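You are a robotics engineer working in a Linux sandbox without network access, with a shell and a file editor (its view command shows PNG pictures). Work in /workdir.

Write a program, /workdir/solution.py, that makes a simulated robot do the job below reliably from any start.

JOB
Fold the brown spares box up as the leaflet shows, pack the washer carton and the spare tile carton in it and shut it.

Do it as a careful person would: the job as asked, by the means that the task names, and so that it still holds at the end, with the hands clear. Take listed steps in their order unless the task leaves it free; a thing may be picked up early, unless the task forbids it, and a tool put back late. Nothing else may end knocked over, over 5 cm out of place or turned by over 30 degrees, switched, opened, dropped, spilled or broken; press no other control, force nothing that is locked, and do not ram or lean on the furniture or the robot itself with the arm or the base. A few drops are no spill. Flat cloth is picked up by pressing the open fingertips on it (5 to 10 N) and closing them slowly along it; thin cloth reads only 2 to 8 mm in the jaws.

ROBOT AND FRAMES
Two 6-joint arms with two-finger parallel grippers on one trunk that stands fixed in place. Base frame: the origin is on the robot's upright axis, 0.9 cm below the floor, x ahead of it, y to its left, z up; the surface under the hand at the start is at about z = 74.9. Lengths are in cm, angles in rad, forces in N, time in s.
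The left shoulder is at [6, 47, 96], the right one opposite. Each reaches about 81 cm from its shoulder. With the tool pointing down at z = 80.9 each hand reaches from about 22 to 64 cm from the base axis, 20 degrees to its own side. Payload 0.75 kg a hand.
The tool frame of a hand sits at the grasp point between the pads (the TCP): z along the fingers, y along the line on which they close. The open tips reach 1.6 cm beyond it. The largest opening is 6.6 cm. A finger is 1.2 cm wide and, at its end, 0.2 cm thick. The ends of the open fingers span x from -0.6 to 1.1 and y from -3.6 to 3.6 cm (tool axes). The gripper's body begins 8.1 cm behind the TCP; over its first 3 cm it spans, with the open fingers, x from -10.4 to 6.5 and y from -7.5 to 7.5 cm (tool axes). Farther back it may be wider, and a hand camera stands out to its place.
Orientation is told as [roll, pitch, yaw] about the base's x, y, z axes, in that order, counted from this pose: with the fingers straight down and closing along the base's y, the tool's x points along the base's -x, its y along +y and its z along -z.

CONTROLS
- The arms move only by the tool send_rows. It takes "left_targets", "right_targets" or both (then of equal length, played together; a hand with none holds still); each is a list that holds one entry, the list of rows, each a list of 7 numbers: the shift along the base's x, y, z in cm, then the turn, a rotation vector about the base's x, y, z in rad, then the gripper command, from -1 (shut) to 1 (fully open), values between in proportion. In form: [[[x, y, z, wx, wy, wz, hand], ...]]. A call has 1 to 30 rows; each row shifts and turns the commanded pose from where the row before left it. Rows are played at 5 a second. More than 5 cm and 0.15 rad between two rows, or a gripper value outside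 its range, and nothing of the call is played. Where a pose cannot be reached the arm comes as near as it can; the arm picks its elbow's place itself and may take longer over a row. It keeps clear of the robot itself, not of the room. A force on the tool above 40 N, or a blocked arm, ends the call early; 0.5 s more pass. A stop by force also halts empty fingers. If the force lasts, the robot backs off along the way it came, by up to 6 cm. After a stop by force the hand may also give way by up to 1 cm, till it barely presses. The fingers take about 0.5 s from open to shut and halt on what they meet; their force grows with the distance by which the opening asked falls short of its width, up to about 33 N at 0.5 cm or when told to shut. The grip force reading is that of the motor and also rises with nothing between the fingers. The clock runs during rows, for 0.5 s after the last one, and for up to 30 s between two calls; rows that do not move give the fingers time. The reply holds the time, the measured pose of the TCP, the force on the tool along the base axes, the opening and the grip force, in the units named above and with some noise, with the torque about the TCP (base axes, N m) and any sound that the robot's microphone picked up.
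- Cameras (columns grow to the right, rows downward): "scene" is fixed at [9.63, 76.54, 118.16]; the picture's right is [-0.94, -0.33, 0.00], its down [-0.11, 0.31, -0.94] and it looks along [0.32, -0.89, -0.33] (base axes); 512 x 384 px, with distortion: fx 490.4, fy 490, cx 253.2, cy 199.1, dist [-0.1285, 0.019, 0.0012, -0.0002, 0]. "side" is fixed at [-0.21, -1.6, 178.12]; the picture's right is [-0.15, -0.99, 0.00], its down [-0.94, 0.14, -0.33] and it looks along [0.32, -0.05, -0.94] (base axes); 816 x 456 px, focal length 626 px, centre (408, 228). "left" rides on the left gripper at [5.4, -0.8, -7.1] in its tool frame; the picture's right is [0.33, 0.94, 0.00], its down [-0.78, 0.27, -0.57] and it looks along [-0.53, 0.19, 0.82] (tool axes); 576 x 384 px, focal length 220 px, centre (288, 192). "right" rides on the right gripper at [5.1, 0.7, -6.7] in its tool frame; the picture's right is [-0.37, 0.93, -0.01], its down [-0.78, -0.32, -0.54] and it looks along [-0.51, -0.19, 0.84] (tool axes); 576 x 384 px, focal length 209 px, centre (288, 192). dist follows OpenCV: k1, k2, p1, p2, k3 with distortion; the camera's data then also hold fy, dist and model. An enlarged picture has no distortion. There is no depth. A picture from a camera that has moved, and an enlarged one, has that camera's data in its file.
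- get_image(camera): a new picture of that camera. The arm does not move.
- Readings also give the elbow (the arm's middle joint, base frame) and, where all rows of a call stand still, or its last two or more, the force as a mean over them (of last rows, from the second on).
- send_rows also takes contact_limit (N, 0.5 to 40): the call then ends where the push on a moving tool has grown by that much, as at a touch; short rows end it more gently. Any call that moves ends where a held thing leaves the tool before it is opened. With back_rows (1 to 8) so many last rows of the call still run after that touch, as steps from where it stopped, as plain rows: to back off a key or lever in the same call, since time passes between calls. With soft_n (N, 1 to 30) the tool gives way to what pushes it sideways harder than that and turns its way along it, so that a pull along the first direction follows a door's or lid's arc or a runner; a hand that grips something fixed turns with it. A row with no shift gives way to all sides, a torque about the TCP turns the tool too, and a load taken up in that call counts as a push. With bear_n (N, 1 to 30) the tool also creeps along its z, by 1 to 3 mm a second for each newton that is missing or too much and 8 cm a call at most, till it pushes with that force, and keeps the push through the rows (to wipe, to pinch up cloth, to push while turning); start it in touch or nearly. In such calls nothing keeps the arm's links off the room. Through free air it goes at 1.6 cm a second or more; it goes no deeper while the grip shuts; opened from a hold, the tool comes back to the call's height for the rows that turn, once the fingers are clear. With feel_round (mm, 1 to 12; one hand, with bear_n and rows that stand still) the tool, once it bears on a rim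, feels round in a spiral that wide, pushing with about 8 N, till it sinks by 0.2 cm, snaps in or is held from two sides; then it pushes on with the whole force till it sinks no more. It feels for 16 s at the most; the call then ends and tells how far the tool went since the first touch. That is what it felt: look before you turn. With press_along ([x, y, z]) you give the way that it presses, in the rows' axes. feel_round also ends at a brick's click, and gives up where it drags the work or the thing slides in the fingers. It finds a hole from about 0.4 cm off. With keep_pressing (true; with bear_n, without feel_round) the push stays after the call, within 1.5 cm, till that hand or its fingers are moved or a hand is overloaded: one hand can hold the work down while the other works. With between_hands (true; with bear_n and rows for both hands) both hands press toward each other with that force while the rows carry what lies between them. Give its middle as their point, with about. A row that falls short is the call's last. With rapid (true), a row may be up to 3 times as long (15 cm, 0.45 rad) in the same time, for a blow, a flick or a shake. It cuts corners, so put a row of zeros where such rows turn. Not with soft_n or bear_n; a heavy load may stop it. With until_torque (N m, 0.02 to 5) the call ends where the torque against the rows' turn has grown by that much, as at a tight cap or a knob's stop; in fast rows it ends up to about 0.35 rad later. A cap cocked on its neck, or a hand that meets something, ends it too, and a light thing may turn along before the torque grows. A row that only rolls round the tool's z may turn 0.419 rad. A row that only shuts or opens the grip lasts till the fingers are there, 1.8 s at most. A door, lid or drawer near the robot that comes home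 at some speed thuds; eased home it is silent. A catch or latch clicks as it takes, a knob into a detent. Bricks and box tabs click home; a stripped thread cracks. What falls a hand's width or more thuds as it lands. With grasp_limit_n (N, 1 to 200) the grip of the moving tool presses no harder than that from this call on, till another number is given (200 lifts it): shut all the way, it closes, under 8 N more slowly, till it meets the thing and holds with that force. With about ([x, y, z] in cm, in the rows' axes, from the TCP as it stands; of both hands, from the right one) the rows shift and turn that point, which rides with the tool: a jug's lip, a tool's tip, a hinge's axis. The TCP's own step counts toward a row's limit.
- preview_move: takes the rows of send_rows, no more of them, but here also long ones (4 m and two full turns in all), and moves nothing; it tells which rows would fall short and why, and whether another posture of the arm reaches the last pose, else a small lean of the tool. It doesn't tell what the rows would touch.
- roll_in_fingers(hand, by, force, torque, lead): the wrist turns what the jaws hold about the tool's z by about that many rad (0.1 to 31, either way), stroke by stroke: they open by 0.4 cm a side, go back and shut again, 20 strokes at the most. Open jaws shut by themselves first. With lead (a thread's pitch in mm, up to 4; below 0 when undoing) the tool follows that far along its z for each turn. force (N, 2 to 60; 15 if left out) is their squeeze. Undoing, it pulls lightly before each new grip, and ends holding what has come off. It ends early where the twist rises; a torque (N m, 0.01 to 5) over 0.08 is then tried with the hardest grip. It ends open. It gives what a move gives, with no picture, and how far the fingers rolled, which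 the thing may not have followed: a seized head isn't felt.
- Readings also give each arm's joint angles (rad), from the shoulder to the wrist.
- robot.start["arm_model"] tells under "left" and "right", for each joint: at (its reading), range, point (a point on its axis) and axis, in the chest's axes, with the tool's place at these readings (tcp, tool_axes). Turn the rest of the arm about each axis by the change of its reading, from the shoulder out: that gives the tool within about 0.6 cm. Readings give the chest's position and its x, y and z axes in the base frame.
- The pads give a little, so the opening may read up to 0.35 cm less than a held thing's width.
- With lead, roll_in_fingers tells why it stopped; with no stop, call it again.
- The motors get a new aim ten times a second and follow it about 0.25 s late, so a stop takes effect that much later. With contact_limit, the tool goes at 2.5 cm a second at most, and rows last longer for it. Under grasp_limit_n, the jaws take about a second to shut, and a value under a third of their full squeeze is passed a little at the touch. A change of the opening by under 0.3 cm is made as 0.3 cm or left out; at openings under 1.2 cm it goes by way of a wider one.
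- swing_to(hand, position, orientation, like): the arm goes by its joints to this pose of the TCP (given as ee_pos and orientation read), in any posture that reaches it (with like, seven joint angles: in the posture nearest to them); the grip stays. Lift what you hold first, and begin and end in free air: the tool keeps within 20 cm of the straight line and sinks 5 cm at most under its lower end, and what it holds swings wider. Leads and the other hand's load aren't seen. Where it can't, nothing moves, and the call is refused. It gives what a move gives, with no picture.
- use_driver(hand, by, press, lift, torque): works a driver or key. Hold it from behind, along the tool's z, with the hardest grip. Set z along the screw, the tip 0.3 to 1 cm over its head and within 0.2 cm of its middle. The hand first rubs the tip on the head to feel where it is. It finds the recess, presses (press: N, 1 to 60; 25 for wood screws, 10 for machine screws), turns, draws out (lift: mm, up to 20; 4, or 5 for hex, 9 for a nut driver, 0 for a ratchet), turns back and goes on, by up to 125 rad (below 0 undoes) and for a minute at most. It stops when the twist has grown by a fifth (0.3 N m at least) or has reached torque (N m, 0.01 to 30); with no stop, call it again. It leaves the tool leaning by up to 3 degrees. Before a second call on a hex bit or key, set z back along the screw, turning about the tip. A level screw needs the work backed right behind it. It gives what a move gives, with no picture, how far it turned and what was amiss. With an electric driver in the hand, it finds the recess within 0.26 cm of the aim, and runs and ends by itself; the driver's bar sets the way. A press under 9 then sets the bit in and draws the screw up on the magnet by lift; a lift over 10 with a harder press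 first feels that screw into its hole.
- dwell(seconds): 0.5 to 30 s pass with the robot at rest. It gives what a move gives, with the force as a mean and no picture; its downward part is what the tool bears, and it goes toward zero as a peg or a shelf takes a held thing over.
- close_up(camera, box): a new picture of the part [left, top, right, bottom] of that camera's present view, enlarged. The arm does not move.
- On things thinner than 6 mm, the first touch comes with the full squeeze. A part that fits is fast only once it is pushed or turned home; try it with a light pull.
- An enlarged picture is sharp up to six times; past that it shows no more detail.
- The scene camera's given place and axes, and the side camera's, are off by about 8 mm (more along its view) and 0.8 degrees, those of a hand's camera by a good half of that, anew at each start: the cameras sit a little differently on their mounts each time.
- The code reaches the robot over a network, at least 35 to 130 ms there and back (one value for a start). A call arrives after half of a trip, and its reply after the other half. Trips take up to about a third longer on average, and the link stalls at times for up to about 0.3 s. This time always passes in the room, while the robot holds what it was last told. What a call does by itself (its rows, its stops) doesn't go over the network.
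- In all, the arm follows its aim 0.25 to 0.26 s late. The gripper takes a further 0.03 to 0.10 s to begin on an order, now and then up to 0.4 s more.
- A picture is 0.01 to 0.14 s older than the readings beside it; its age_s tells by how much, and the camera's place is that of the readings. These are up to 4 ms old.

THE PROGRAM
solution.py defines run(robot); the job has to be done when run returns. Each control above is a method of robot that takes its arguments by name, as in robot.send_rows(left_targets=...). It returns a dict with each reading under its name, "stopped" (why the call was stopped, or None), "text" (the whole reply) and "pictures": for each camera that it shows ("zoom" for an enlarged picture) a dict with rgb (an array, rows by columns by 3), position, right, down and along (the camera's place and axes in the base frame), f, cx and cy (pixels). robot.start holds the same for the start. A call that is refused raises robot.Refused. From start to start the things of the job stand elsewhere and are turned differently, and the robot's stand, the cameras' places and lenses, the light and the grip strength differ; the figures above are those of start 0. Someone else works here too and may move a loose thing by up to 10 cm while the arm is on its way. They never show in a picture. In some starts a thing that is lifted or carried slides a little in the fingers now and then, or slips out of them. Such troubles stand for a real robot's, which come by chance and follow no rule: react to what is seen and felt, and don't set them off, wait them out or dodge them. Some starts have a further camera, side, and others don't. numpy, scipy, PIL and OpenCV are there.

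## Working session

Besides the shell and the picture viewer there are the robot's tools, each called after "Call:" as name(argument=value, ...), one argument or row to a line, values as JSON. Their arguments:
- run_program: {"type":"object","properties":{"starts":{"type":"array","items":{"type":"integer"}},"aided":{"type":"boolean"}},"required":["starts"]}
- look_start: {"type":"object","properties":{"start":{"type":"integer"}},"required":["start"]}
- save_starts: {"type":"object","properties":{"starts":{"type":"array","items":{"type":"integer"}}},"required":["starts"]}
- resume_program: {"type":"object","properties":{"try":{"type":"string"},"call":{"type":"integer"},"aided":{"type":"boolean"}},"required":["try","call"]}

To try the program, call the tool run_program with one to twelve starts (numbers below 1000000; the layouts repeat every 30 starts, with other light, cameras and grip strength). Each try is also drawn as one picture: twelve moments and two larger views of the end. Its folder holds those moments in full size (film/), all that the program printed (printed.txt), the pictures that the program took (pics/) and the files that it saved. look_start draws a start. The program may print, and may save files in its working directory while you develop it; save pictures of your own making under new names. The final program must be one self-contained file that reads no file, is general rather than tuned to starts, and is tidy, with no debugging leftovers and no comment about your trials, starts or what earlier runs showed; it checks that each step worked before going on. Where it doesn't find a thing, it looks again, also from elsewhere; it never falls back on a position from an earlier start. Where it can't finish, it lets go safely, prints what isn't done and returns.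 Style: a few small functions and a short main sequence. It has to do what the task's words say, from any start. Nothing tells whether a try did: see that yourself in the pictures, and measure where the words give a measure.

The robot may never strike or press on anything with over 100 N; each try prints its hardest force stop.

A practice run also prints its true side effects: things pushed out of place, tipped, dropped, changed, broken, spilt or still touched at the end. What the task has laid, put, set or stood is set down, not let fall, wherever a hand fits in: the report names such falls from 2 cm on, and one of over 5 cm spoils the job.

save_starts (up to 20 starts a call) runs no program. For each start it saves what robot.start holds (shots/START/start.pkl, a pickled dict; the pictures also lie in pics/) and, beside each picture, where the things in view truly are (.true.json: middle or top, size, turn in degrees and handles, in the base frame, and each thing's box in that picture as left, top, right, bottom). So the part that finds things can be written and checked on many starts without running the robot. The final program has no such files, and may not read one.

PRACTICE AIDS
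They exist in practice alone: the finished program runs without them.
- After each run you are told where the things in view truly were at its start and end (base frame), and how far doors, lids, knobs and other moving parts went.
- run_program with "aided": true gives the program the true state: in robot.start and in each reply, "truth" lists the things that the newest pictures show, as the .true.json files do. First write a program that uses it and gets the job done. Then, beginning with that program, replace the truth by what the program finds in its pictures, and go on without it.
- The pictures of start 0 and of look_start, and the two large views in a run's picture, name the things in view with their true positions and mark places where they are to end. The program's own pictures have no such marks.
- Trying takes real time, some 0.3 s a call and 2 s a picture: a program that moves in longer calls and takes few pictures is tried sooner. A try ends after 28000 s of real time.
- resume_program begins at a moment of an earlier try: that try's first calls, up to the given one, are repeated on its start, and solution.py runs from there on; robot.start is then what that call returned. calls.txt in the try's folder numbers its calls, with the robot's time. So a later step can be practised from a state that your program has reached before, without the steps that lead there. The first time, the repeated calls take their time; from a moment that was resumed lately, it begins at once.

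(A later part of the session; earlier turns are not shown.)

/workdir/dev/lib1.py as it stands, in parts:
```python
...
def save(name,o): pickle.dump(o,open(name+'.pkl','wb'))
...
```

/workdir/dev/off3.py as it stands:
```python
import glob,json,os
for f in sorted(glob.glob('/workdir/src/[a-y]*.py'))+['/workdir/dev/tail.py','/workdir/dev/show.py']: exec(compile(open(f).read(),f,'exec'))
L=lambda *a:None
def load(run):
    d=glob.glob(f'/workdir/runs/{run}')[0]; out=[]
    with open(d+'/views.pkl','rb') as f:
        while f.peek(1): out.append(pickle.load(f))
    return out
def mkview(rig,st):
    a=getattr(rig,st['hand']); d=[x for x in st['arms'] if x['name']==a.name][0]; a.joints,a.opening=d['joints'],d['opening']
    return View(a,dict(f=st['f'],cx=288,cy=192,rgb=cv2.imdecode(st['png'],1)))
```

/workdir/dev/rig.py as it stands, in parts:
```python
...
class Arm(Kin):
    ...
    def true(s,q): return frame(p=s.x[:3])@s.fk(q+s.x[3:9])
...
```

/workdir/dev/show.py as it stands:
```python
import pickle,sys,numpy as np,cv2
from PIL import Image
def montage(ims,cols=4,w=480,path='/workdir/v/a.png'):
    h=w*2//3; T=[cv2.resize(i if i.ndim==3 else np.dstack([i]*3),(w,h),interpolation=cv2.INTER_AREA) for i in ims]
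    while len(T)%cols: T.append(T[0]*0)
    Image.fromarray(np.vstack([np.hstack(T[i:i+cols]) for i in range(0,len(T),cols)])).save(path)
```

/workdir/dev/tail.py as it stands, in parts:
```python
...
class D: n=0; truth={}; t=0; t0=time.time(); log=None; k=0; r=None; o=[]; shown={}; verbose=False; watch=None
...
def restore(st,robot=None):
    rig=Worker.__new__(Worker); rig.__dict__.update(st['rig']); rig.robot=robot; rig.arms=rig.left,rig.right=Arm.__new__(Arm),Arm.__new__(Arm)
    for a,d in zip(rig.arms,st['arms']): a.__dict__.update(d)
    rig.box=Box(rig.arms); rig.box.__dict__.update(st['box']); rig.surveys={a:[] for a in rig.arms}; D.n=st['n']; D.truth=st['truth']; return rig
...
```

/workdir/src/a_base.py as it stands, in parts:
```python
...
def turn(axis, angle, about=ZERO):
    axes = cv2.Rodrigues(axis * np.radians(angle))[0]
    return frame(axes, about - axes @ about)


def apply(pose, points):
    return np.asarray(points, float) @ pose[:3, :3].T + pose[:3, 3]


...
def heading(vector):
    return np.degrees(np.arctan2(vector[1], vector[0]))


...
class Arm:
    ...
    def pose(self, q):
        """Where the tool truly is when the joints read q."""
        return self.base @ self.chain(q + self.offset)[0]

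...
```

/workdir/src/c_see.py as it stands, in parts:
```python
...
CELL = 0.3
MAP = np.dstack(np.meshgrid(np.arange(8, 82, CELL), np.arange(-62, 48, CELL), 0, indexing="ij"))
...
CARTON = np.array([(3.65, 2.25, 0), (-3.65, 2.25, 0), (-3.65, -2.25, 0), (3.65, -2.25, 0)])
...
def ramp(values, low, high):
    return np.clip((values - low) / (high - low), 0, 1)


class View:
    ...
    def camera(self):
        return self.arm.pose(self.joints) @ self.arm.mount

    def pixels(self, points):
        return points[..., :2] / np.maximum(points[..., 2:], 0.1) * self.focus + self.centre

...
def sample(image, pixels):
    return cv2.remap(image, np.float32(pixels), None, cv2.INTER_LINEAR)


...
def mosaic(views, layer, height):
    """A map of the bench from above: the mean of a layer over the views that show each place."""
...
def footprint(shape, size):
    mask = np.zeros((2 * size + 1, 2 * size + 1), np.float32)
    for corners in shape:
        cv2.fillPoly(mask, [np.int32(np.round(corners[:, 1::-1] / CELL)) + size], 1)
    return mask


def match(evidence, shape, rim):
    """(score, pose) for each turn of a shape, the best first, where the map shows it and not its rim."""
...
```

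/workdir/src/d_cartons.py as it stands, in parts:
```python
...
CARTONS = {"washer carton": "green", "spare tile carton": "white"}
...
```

```bash
cd /workdir && cat > dev/u16.py <<'EOF'
exec(open('/workdir/dev/off3.py').read())
T=[]
for arg in sys.argv[1:]:
    run,n=arg.split(':'); S=load(run); n=int(n)
    ss=[s for s in S if s['n']<=n][-3:]; rig=restore(ss[-1]); vs=[mkview(rig,s) for s in ss]; b=rig.box
    print(run,[s['n'] for s in ss],[s['hand'] for s in ss])
    h=b.pose[2,3]+2
    rgb=0;cnt=1e-3
    for v in vs:
        px=v.pixels(apply(inv(v.camera()),MAP+h*Z)); w=sample(v.shown,px); rgb=rgb+sample(v.rgb,px)*w[...,None]; cnt=cnt+w[...,None]
    ims=[np.uint8(rgb/cnt)]
    for name,layer in CARTONS.items():
        ev=mosaic(vs,layer,h)*(MAP[...,0]<64); m=match(ev,[CARTON],1.2)[0]
        t=D.truth.get(name,{})
        print('  ',name,round(m[0],2),m[1][:2,3],round(heading(m[1][:,0])),'true',t.get('centre'),t.get('yaw'),t.get('size'), 'inbox',apply(inv(b.pose)@m[1],CARTON)[:,:2].round(1).tolist())
        ims.append(np.dstack([np.uint8(127+127*np.clip(ev,-1,1))]*3))
    ims=[cv2.resize(i[40:200,130:290][::-1,::-1],None,fx=2.4,fy=2.4) for i in ims]
    T.append(np.hstack(ims+[cv2.resize(vs[1].rgb.astype(np.uint8),(576,384))]))
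Image.fromarray(np.vstack(T)).save('/workdir/v/a.png')
EOF
for s in 68 79 85 87; do sed -n '/CK fold_lid/,$p' runs/077_start$s/log.txt | cut -c1-120 | head -14; done
```

```text
678 CK fold_lid FW=89 WT=81 IW=98 BW=6 L=1 F=58 RS=90 LS=89 RBE=85 LBE=81 RW=90 LW=95 t=1725/1484
687   look l (35.2,3.5,180) moved 0.0,0.1,-0 fit 372/7/3 
687 pick t=1760/1504
692   jaws l 0 6 -> 4.06 5.6 [ 1.1 -0.6  2.8] [-0.22  0.17 -0.32]
693 stow left -1 t=1779/1516
706   look l (35.2,3.5,180) moved 0.0,0.0,-0 fit 372/7/2 
706 pick t=1811/1538
711   jaws l 0 6 -> 5.0 6.4 [-0.5 -0.4  2. ] [-0.17  0.2   0.02]
712 stow left 1 t=1828/1548
725   look l (34.5,3.5,179) moved 0.7,-0.0,-1 fit 361/9/2 
725 pick t=1858/1570
734   look l (34.6,3.6,179) moved -0.0,-0.0,0 fit 353/8/1 
734 pick t=1886/1588
749   look l (34.5,3.5,179) moved 0.0,0.0,-0 fit 360/7/1 
694 CK fold_lid FW=89 WT=82 IW=97 BW=7 F=58 RS=90 LS=89 RBE=85 LBE=82 RW=95 LW=92 t=1723/1473
704   look l (35.4,3.8,179) moved -0.1,0.1,-0 fit 382/0/3 
704 pick t=1758/1493
709   jaws l 0 6 -> 4.32 6.3 [ 0.5 -0.7  1.2] [-0.02  0.39 -0.39]
710 stow left -1 t=1778/1505
724   look l (35.4,3.8,179) moved -0.0,0.0,-0 fit 384/0/2 
724 pick t=1810/1528
729   jaws l 0 6 -> 4.51 6.3 [ 0.4 -1.3  0.8] [-0.34  0.4  -0.07]
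730 stow left 1 t=1828/1539
743   look l (35.0,3.8,179) moved 0.4,-0.1,-0 fit 388/0/2 
743 pick t=1858/1561
753   look l (35.0,3.8,179) moved -0.0,0.0,-0 fit 385/0/2 
753 pick t=1889/1580
763   look l (35.0,3.8,179) moved -0.0,0.0,-0 fit 373/1/1 
821 CK fold_lid FW=89 WT=81 IW=98 BW=7 F=58 RS=90 LS=89 RBE=87 LBE=84 RW=94 LW=95 t=2116/1764
830   look l (35.6,3.8,-179) moved -0.0,0.1,-0 fit 424/1/1 
830 pick t=2152/1786
835   jaws l 0 6 -> 4.73 6.3 [-2.1  0.4  1.6] [-0.3   0.31 -0.42]
836 stow left -1 t=2170/1800
849   look l (35.8,3.8,-179) moved -0.2,-0.0,-0 fit 426/2/2 
849 pick t=2202/1824
854   jaws l 0 6 -> 4.0 7.1 [-1.6  0.9  2.2] [-0.39  0.02 -0.07]
855 stow left -1 t=2218/1835
867   look l (35.8,3.7,-180) moved -0.0,0.0,-0 fit 426/1/1 
867 pick t=2249/1876
879   look l (35.9,3.7,-180) moved -0.0,-0.0,-0 fit 430/1/1 
879 pick t=2295/1906
891   look l (35.8,3.7,-180) moved 0.0,0.0,0 fit 430/0/1 
651 CK fold_lid FW=89 WT=82 IW=97 BW=6 F=58 RS=90 LS=89 RBE=86 LBE=83 RW=91 LW=95 t=1691/1414
660   look l (35.3,3.6,-180) moved -0.0,0.1,0 fit 276/23/2 
660 pick t=1726/1434
665   jaws l 0 6 -> 4.06 5.6 [ 1.3 -0.9 -0.1] [-0.2   0.19 -0.4 ]
666 stow left -1 t=1743/1445
679   look l (35.3,3.6,-180) moved -0.0,0.0,-0 fit 280/16/2 
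679 pick t=1777/1468
684   jaws l 0 6 -> 4.7 7.9 [-1.7  0.3  2.5] [-0.06  0.08 -0.16]
685 stow left 1 t=1795/1479
698   look l (35.2,3.7,-179) moved 0.1,-0.0,0 fit 282/15/1 
698 pick t=1825/1501
705   jaws r 0 6 -> 2.21 5.2 [-4.5 -2.9  0.9] [-0.04  0.15  0.32]
706   !! stopped stopped in row 4 (right hand): the held thing left the tool; the commanded pose is now the measured one
721   look l (35.2,3.7,-179) moved 0.0,0.0,0 fit 284/15/1 
```

```bash
cd /workdir && python3 dev/u16.py 077_start61:657 077_start68:725 077_start79:743 077_start85:849 077_start87:698
```

```text
077_start61 [653, 655, 657] ['left', 'left', 'left']
   washer carton 0.61 [38.  4.] 88 true [38.0, 3.6, 76.1] 87.0 [7.1, 4.3, 1.8] inbox [[-0.6, -3.7], [-0.3, 3.6], [-4.8, 3.7], [-5.1, -3.6]]
   spare tile carton 0.48 [59.3  5.2] 164 true [31.7, 2.8, 76.2] -87.0 [7.2, 4.6, 1.9] inbox [[-19.8, -0.0], [-26.9, 2.0], [-28.1, -2.3], [-21.1, -4.3]]
077_start68 [721, 723, 725] ['left', 'left', 'left']
   washer carton 0.64 [38.   2.8] 92 true [37.9, 2.8, 74.5] -86.0 [6.7, 4.0, 1.8] inbox [[-0.4, -2.9], [-0.7, 4.4], [-5.2, 4.3], [-4.9, -3.0]]
   spare tile carton 0.48 [53. 19.] 96 true [31.4, 3.4, 74.7] -95.0 [7.7, 4.9, 2.0] inbox [[-15.1, -18.9], [-15.9, -11.7], [-20.4, -12.2], [-19.6, -19.4]]
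077_start79 [739, 741, 743] ['left', 'left', 'left']
   washer carton 0.67 [38.   3.4] 92 true [38.3, 3.3, 74.7] -89.0 [7.3, 4.4, 1.9] inbox [[-0.1, -3.2], [-0.5, 4.1], [-5.0, 3.9], [-4.6, -3.4]]
   spare tile carton 0.5 [55.1  8.8] 0 true [31.7, 3.6, 74.7] -90.0 [7.1, 4.5, 1.9] inbox [[-23.2, -7.6], [-15.9, -7.5], [-16.0, -3.0], [-23.3, -3.1]]
077_start85 [845, 847, 849] ['left', 'left', 'left']
   washer carton 0.64 [35.9 28.6] 60 true [35.8, 28.8, 74.0] 52.0 [6.8, 4.1, 1.9] inbox [[-0.5, -29.1], [3.2, -22.8], [-0.6, -20.6], [-4.4, -26.8]]
   spare tile carton 0.48 [ 38.  -42.2] 0 true [38.3, 2.7, 74.3] 90.0 [7.4, 4.8, 1.9] inbox [[-5.6, 43.8], [1.7, 43.7], [1.7, 48.2], [-5.6, 48.3]]
077_start87 [694, 696, 698] ['left', 'left', 'left']
   washer carton 0.6 [38.3  3.7] 88 true [38.7, 3.9, 75.4] -93.0 [6.7, 4.0, 1.9] inbox [[-0.9, -3.8], [-0.6, 3.5], [-5.1, 3.7], [-5.4, -3.6]]
   spare tile carton 0.51 [61.4 -5. ] 84 true [32.6, 3.2, 75.5] -88.0 [7.4, 4.7, 2.0] inbox [[-24.2, 4.9], [-23.4, 12.1], [-27.9, 12.6], [-28.7, 5.4]]
```

View /workdir/v/a.png

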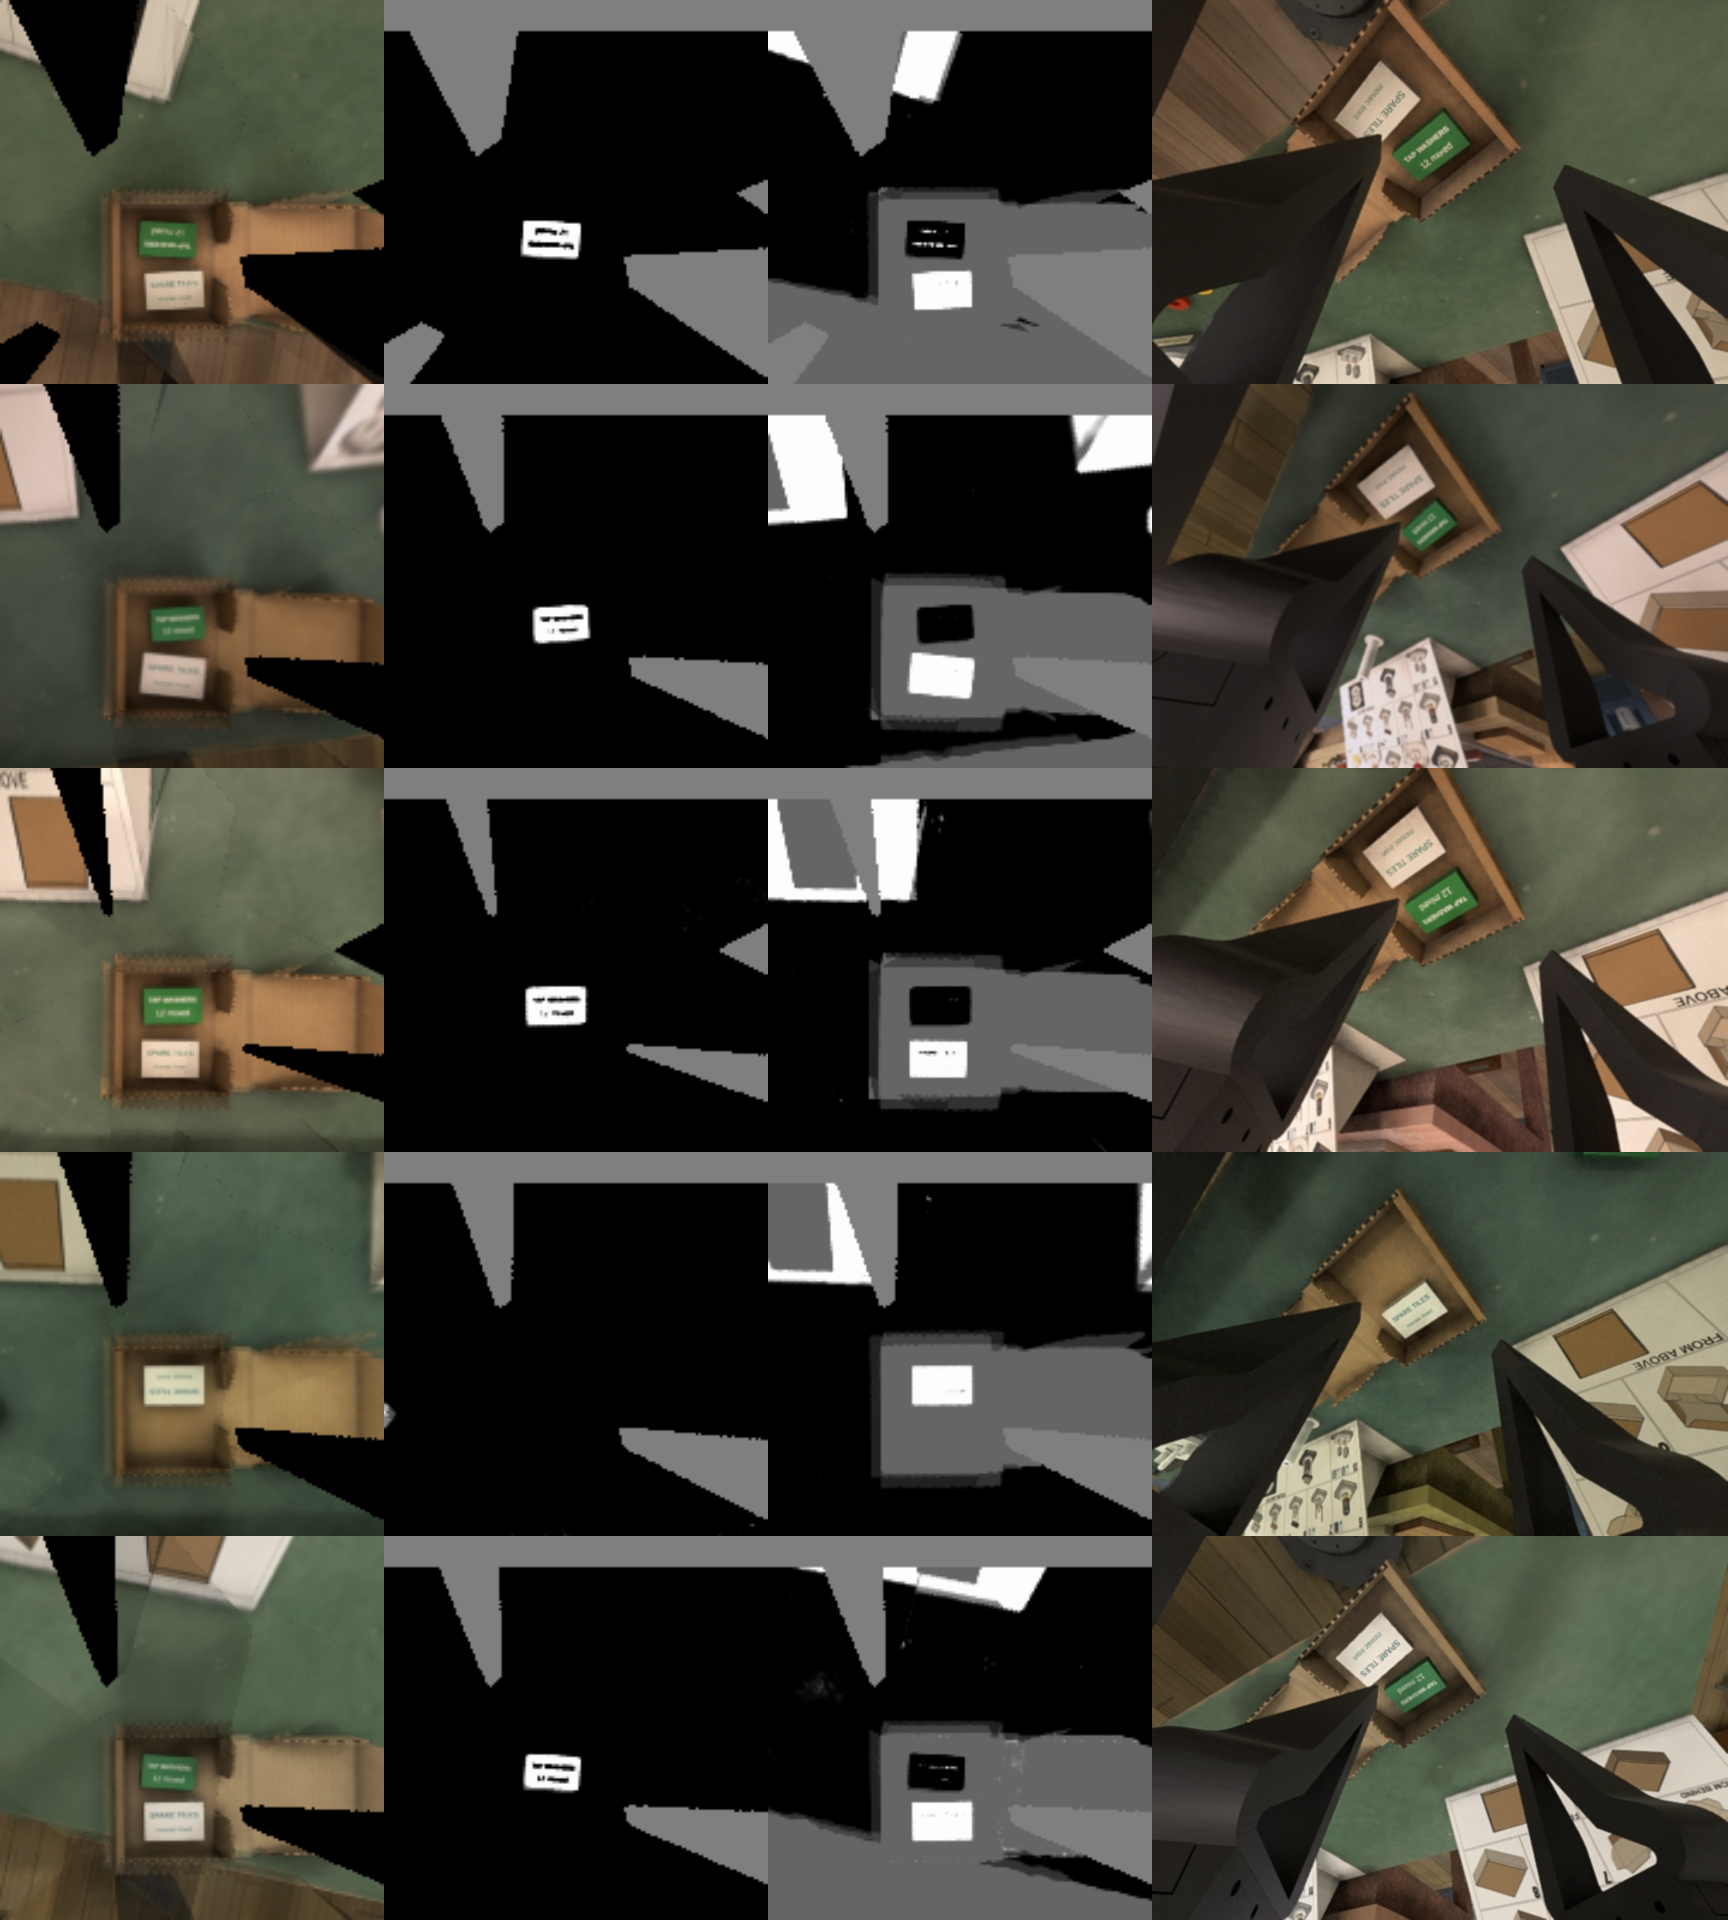

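```bash
cd /workdir && ls -d runs/07* | tr '\n' ' ' && cat > dev/bm4.py <<'EOF'
# collect carton mosaics with truth
exec(open('/workdir/dev/off3.py').read())
out=[]
for d in sorted(glob.glob('/workdir/runs/07[267]_*')):
    run=os.path.basename(d); S=load(run); i=0; k=0
    H=[]
    for s in S:
        rig=restore(s); a=getattr(rig,s['hand']); p=a.pose(a.joints); H.append((p[2,3]-rig.box.pose[2,3],p[2,2]))
    while i+2<len(S):
        if all(abs(H[j][0]-20)<1.6 and H[j][1]<-.98 for j in range(i,i+3)) and len({s['hand'] for s in S[i:i+3]})==1:
            ss=S[i:i+3]; rig=restore(ss[-1]); vs=[mkview(rig,s) for s in ss]; tr={}
            for s in ss: tr.update(s['truth'])
            if i>18 and k<14:
                k+=1
                for v in vs:
                    red,green,blue=cv2.split(v.colour)
                    v.w2=(2*ramp(blue, 0.25, 0.4) * ramp(red - green, 0.03, 0.08) * ramp(blue - red, -0.36, -0.28)-1)*v.shown
                h=rig.box.pose[2,3]+2
                out.append(dict(run=run,n=ss[-1]['n'],hand=ss[0]['hand'],white=np.float16(mosaic(vs,'w2',h)),green=np.float16(mosaic(vs,'green',h)),old=np.float16(mosaic(vs,'white',h)),true={n:(tr.get(n,{}).get('centre'),tr.get(n,{}).get('yaw')) for n in CARTONS}))
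            i+=3
        else: i+=1
pickle.dump(out,open('/workdir/dev/bm4.pkl','wb')); print(len(out))
EOF
time python3 dev/bm4.py
```

```text
runs/070_start26 runs/071_start26 runs/072_start30 runs/072_start33 runs/072_start35 runs/072_start39 runs/072_start45 runs/072_start52 runs/073_start52 runs/074_start52 runs/075_start35 runs/076_start31 runs/076_start34 runs/076_start38 runs/076_start40 runs/076_start48 runs/076_start55 runs/076_start57 runs/076_start58 runs/077_start61 runs/077_start68 runs/077_start76 runs/077_start79 runs/077_start80 runs/077_start82 runs/077_start85 runs/077_start87 runs/077_start88 250
real	0m20.393s
user	0m17.776s
sys	0m0.917s
```

```bash
cd /workdir && cat > dev/bm5.py <<'EOF'
exec(open('/workdir/dev/off3.py').read())
B=pickle.load(open('/workdir/dev/bm4.pkl','rb'))
def prep(ev):
    _,labels,stats,_=cv2.connectedComponentsWithStats(np.uint8(ev>0.2))
    big=stats[:,2:4].max(1)*CELL>11
    return np.where(big[labels],np.minimum(ev,0.2),ev)*(MAP[...,0]<64)
R=[]
for i,e in enumerate(B):
    for name,layer in CARTONS.items():
        ev=prep(np.float32(e[layer])); c,yaw=e['true'][name]
        s,p=match(ev,[CARTON],1.2)[0]
        ok=c is not None and norm(p[:2,3]-c[:2])<3.2
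        if ok:
            ev2=ev.copy(); ev2[norm(MAP-p[:3,3],axis=2)<5.5]=-1; s2,p2=match(ev2,[CARTON],1.2)[0]
        else: s2,p2=s,p
        R.append((i,name,ok,s,s2,p2[:2,3],c))
pickle.dump(R,open('/workdir/dev/bm5.pkl','wb'))
for name in CARTONS:
  for hand in('left','right'):
    r=[x for x in R if x[1]==name and B[x[0]]['hand']==hand]
    print(name,hand,len(r),'ok',sum(x[2] for x in r),'true',np.percentile([x[3] for x in r if x[2]],[0,2,5,10,50]),'false',np.percentile([x[4] for x in r],[50,90,98,100]))
    print('  lowtrue',[(B[x[0]]['run'][-2:],B[x[0]]['n'],x[0],round(float(x[3]),2)) for x in sorted([x for x in r if x[2]],key=lambda x:x[3])[:4]])
    print('  highfalse',[(B[x[0]]['run'][-2:],x[0],round(float(x[4]),2),x[5].round().tolist()) for x in sorted(r,key=lambda x:-x[4])[:4]])
    if hand=='left': print('  miss',[(B[x[0]]['run'][-2:],x[0],round(float(x[3]),2),x[6]) for x in r if not x[2]][:8])
EOF
time python3 dev/bm5.py
```

```text
washer carton left 156 ok 155 true [0.46 0.52 0.53 0.55 0.62] false [0.25 0.27 0.28 0.28]
  lowtrue [('39', 68, 30, 0.46), ('34', 84, 80, 0.49), ('85', 891, 226, 0.51), ('39', 633, 36, 0.52)]
  highfalse [('30', 7, 0.28, [25.0, 20.0]), ('30', 5, 0.28, [25.0, 20.0]), ('80', 201, 0.28, [25.0, 21.0]), ('80', 195, 0.28, [25.0, 21.0])]
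  miss [('33', 18, 0.25, [39.4, 4.2, 75.1])]
washer carton right 94 ok 22 true [0.24 0.25 0.25 0.27 0.32] false [0.25 0.26 0.28 0.28]
  lowtrue [('31', 363, 78, 0.24), ('31', 282, 73, 0.25), ('31', 208, 69, 0.27), ('31', 347, 77, 0.27)]
  highfalse [('38', 98, 0.28, [21.0, -31.0]), ('38', 99, 0.28, [21.0, -31.0]), ('38', 102, 0.28, [21.0, -31.0]), ('38', 101, 0.28, [21.0, -31.0])]
spare tile carton left 156 ok 152 true [0.34 0.6  0.61 0.66 0.74] false [0.28 0.44 0.48 0.5 ]
  lowtrue [('52', 641, 57, 0.34), ('52', 659, 58, 0.34), ('82', 651, 210, 0.6), ('82', 90, 203, 0.6)]
  highfalse [('55', 123, 0.5, [34.0, -59.0]), ('55', 124, 0.5, [34.0, -59.0]), ('33', 8, 0.49, [58.0, -41.0]), ('85', 223, 0.48, [34.0, -60.0])]
  miss [('33', 18, 0.29, [33.2, 4.0, 75.0]), ('85', 224, 0.46, [38.4, 2.7, 74.3]), ('85', 225, 0.46, [38.4, 2.7, 74.3]), ('85', 226, 0.47, [38.4, 2.7, 74.3])]
spare tile carton right 94 ok 19 true [0.26 0.27 0.29 0.31 0.53] false [0.33 0.44 0.46 0.48]
  lowtrue [('45', 136, 48, 0.26), ('61', 103, 151, 0.29), ('61', 226, 153, 0.32), ('34', 451, 87, 0.36)]
  highfalse [('48', 119, 0.48, [59.0, -47.0]), ('34', 85, 0.47, [41.0, -51.0]), ('34', 83, 0.46, [41.0, -51.0]), ('34', 86, 0.45, [41.0, -51.0])]
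real	5m7.124s
user	5m6.750s
sys	0m0.496s
```

```bash
cd /workdir && cat > dev/u17.py <<'EOF'
exec(open('/workdir/dev/off3.py').read())
P={}
for f in glob.glob('/workdir/shots/*/pics/*.true.json'):
    s=int(f.split('/')[3]); T=json.load(open(f)); T=T if isinstance(T,list) else T.get('things',T)
    for t in T:
        if t['name'] in CARTONS: P[s%30,t['name'][0]]=t['centre'][:2]
print(sorted((k[0],k[1],*v) for k,v in P.items()))
B=pickle.load(open('/workdir/dev/bm4.pkl','rb')); R=pickle.load(open('/workdir/dev/bm5.pkl','rb'))
print([(B[x[0]]['run'][-2:],x[0],round(float(x[4]),2),x[5].round().tolist()) for x in sorted(R,key=lambda x:-x[4]) if x[5][1]>-36][:12])
ims=[np.dstack([np.uint8(127+127*np.clip(np.float32(B[i][l]),-1,1))[::-1,::-1]]*3) for i,l in ((57,'white'),(18,'white'),(30,'green'),(123,'white'),(8,'white'),(85,'white'))]
Image.fromarray(np.vstack([np.hstack(ims[:3]),np.hstack(ims[3:])])).save('/workdir/v/a.png')
EOF
python3 dev/u17.py
```

```text
[(0, 's', 44.1, -9.9), (0, 'w', 31.9, 4.8), (1, 's', 42.2, 12.1), (1, 'w', 38.7, 25.0), (2, 's', 40.5, 23.1), (2, 'w', 44.2, 11.6), (3, 's', 35.8, 9.3), (3, 'w', 48.4, 2.2), (4, 's', 54.1, 17.4), (4, 'w', 49.7, 8.0), (5, 's', 40.5, -1.6), (5, 'w', 33.1, 2.7), (6, 's', 44.1, 23.0), (6, 'w', 30.1, 13.2), (7, 's', 49.6, 8.1), (7, 'w', 32.5, 9.5), (8, 's', 41.3, 19.8), (8, 'w', 26.7, 15.9), (9, 's', 40.6, -8.4), (9, 'w', 32.3, -3.3), (10, 's', 46.7, -3.6), (10, 'w', 37.9, 9.1), (11, 's', 48.3, 8.0), (11, 'w', 36.9, 13.8), (12, 's', 45.4, 2.8), (12, 'w', 34.4, 8.1), (13, 's', 39.8, 5.4), (13, 'w', 36.4, 19.3), (14, 's', 44.9, 0.9), (14, 'w', 30.4, -1.8), (15, 's', 47.5, 10.8), (15, 'w', 29.7, 14.6), (16, 's', 27.3, -1.2), (16, 'w', 44.6, 6.2), (17, 's', 48.4, 7.5), (17, 'w', 33.0, 19.5), (18, 's', 45.4, 0.6), (18, 'w', 38.8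, -7.8), (19, 's', 31.3, 19.4), (19, 'w', 45.2, 9.3), (20, 's', 34.1, 24.7), (20, 'w', 38.8, 10.9), (21, 's', 39.9, 9.1), (21, 'w', 33.0, 2.8), (22, 's', 47.1, 23.2), (22, 'w', 37.7, 21.9), (23, 's', 47.9, 9.8), (23, 'w', 34.0, 4.2), (24, 's', 42.1, -0.2), (24, 'w', 42.5, 11.5), (25, 's', 42.1, 13.7), (25, 'w', 30.9, 19.5), (26, 's', 48.2, 0.8), (26, 'w', 39.3, -1.4), (27, 's', 48.1, 4.5), (27, 'w', 32.5, -2.6), (28, 's', 40.7, -6.2), (28, 'w', 44.8, 4.1), (29, 's', 32.6, 6.0), (29, 'w', 43.9, 8.3)]
[('80', 196, 0.39, [9.0, -29.0]), ('38', 96, 0.37, [52.0, -26.0]), ('38', 94, 0.36, [52.0, -26.0]), ('38', 95, 0.36, [52.0, -26.0]), ('82', 207, 0.34, [49.0, -6.0]), ('61', 148, 0.33, [63.0, 22.0]), ('80', 201, 0.32, [62.0, -23.0]), ('79', 192, 0.31, [59.0, -26.0]), ('79', 179, 0.31, [59.0, -27.0]), ('82', 212, 0.3, [58.0, -31.0]), ('61', 156, 0.3, [60.0, -33.0]), ('82', 203, 0.3, [58.0, -31.0])]
```

View /workdir/v/a.png

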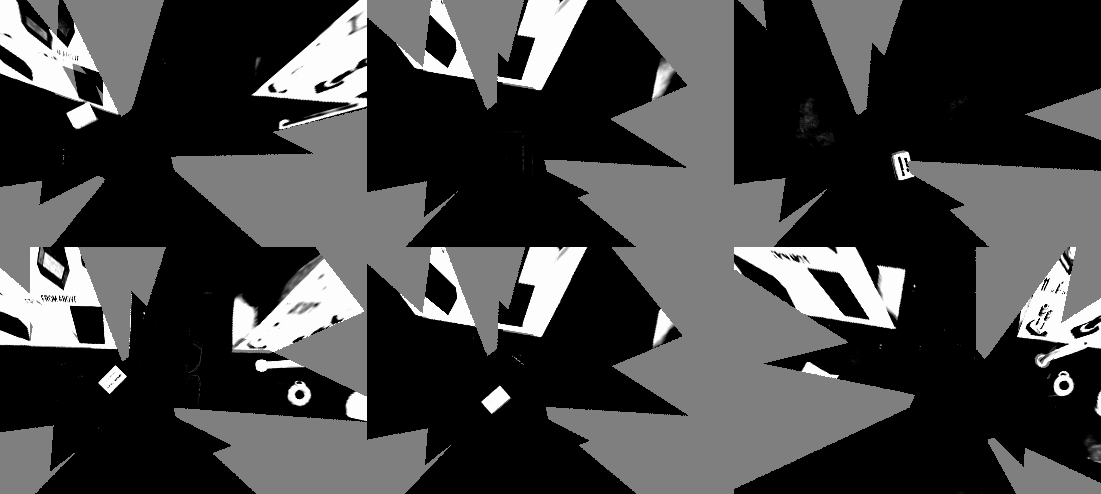

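```bash
cd /workdir && cat > dev/bm5.py <<'EOF'
exec(open('/workdir/dev/off3.py').read())
B=pickle.load(open('/workdir/dev/bm4.pkl','rb'))
K={}
def kern(rim):
    if rim not in K:
        size=int((4.3+rim)/CELL)+1; disc=cv2.getStructuringElement(cv2.MORPH_ELLIPSE,(2*int(rim/CELL)+1,)*2); K[rim]=[]
        for yaw in range(0,180,8):
            i=footprint([apply(turn(Z,yaw),CARTON)],size); a=cv2.dilate(i,disc)-i; K[rim].append((i-a)/(i+a).sum())
    return K[rim]
sl=(slice(20,215),slice(100,None)); M=MAP[sl]
def prep(ev,er,cap):
    k=np.ones((er,er),np.uint8)
    _,labels,stats,_=cv2.connectedComponentsWithStats(cv2.erode(np.uint8(ev>0.2),k))
    big=cv2.dilate(np.uint8((stats[:,2:4].max(1)*CELL>10)[labels]&(labels>0)),k)
    return np.float32(np.where(big,np.minimum(ev,cap),ev))
for er,cap,rim in ((1,1,1.2),(1,1,1.8),(3,0,1.2),(5,0,1.2),(5,0,1.8),(7,0,1.2)):
    R=[]
    for i,e in enumerate(B):
        c,yaw=e['true']['spare tile carton']; ev=cv2.GaussianBlur(prep(np.float32(e['white']),er,cap)[sl],(0,0),1.3)
        s=np.max([cv2.filter2D(ev,-1,k) for k in kern(rim)],0)*(M[...,0]<62)*(M[...,1]>-23)
        near=norm(M[...,:2]-c[:2],axis=2) if c else np.full(s.shape,99)
        f=s*(near>6); R.append(((s*(near<3.2)).max(),f.max(),i,M.reshape(-1,3)[f.argmax()][:2].round().tolist()))
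    t=sorted((round(float(r[0]),2),r[2]) for r in R if B[r[2]]['hand']=='left' and r[2] not in(18,224,225,226)); f=sorted(((round(float(r[1]),2),r[2],r[3]) for r in R),reverse=True)
    print(er,cap,rim,'true',t[:4],t[len(t)//2],'false',f[:4])
EOF
time python3 dev/bm5.py
```

```text
1 1 1.2 true [(0.6, 203), (0.6, 204), (0.6, 208), (0.6, 210)] (0.73, 175) false [(0.54, 215, [55.0, 47.0]), (0.54, 214, [55.0, 47.0]), (0.54, 124, [55.0, 47.0]), (0.54, 123, [55.0, 47.0])]
1 1 1.8 true [(0.66, 155), (0.67, 58), (0.67, 210), (0.68, 57)] (0.79, 114) false [(0.57, 224, [54.0, 47.0]), (0.57, 223, [55.0, 47.0]), (0.57, 222, [54.0, 47.0]), (0.57, 220, [55.0, 47.0])]
3 0 1.2 true [(0.6, 203), (0.6, 204), (0.6, 208), (0.6, 210)] (0.73, 175) false [(0.43, 224, [60.0, -23.0]), (0.41, 63, [52.0, 17.0]), (0.41, 60, [53.0, 17.0]), (0.4, 207, [55.0, -19.0])]
5 0 1.2 true [(0.6, 203), (0.6, 204), (0.6, 208), (0.6, 210)] (0.73, 175) false [(0.54, 215, [55.0, 47.0]), (0.54, 214, [55.0, 47.0]), (0.54, 124, [55.0, 47.0]), (0.54, 123, [55.0, 47.0])]
5 0 1.8 true [(0.66, 155), (0.67, 58), (0.67, 210), (0.68, 57)] (0.79, 114) false [(0.57, 224, [54.0, 47.0]), (0.57, 223, [55.0, 47.0]), (0.57, 222, [54.0, 47.0]), (0.57, 220, [55.0, 47.0])]
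7 0 1.2 true [(0.6, 203), (0.6, 204), (0.6, 208), (0.6, 210)] (0.73, 175) false [(0.54, 215, [55.0, 47.0]), (0.54, 214, [55.0, 47.0]), (0.54, 124, [55.0, 47.0]), (0.54, 123, [55.0, 47.0])]
real	1m32.568s
user	1m33.006s
sys	0m0.316s
```

```bash
cd /workdir && python3 - <<'EOF'
s=open('dev/bm5.py').read()
s=s.replace("(M[...,1]>-23)","(abs(M[...,1]-9)<32)")
s=s.replace("for er,cap,rim in ((1,1,1.2),(1,1,1.8),(3,0,1.2),(5,0,1.2),(5,0,1.8),(7,0,1.2)):","for er,cap,rim,cl,name in ((1,1,1.5,1,1),(3,0,1.5,1,1),(3,-1,1.5,1,1),(4,-1,1.5,1,1),(3,-1,1.5,4,1),(3,-1,1.5,1,0),(3,-1,1.5,4,0)):\n    name=list(CARTONS)[name]")
s=s.replace("e['true']['spare tile carton']","e['true'][name]").replace("prep(np.float32(e['white']),er,cap)[sl]","cv2.morphologyEx(prep(np.float32(e[CARTONS[name]]),er,cap),cv2.MORPH_CLOSE,np.ones((cl,cl)))[sl]").replace("print(er,cap,rim,","print(er,cap,rim,cl,name[0],")
open('dev/bm5.py','w').write(s)
EOF
time python3 dev/bm5.py
```

```text
1 1 1.5 1 s true [(0.63, 155), (0.64, 203), (0.64, 204), (0.64, 208)] (0.77, 114) false [(0.52, 244, [60.0, 21.0]), (0.52, 105, [60.0, 28.0]), (0.52, 103, [60.0, 27.0]), (0.52, 102, [62.0, 15.0])]
3 0 1.5 1 s true [(0.63, 155), (0.64, 203), (0.64, 204), (0.64, 208)] (0.77, 114) false [(0.49, 224, [60.0, -23.0]), (0.43, 63, [52.0, 17.0]), (0.43, 60, [52.0, 17.0]), (0.41, 207, [55.0, -19.0])]
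3 -1 1.5 1 s true [(0.63, 155), (0.64, 203), (0.64, 204), (0.64, 208)] (0.77, 114) false [(0.49, 224, [60.0, -23.0]), (0.48, 63, [52.0, 17.0]), (0.48, 60, [52.0, 17.0]), (0.45, 201, [62.0, -23.0])]
4 -1 1.5 1 s true [(0.63, 155), (0.64, 203), (0.64, 204), (0.64, 208)] (0.77, 114) false [(0.5, 207, [49.0, -6.0]), (0.49, 224, [60.0, -23.0]), (0.49, 65, [52.0, 17.0]), (0.49, 62, [52.0, 17.0])]
3 -1 1.5 4 s true [(0.62, 58), (0.63, 57), (0.63, 155), (0.65, 152)] (0.78, 88) false [(0.56, 224, [61.0, -23.0]), (0.53, 63, [52.0, 17.0]), (0.53, 60, [53.0, 18.0]), (0.45, 206, [56.0, -23.0])]
3 -1 1.5 1 w true [(0.51, 30), (0.54, 80), (0.56, 36), (0.57, 195)] (0.67, 46) false [(0.34, 47, [15.0, 31.0]), (0.34, 44, [15.0, 31.0]), (0.34, 7, [25.0, 20.0]), (0.33, 234, [32.0, -9.0])]
3 -1 1.5 4 w true [(0.63, 80), (0.65, 30), (0.68, 180), (0.68, 181)] (0.75, 144) false [(0.34, 47, [15.0, 31.0]), (0.34, 44, [15.0, 31.0]), (0.34, 7, [25.0, 21.0]), (0.33, 234, [32.0, -9.0])]
real	1m52.700s
user	1m52.995s
sys	0m0.447s
```

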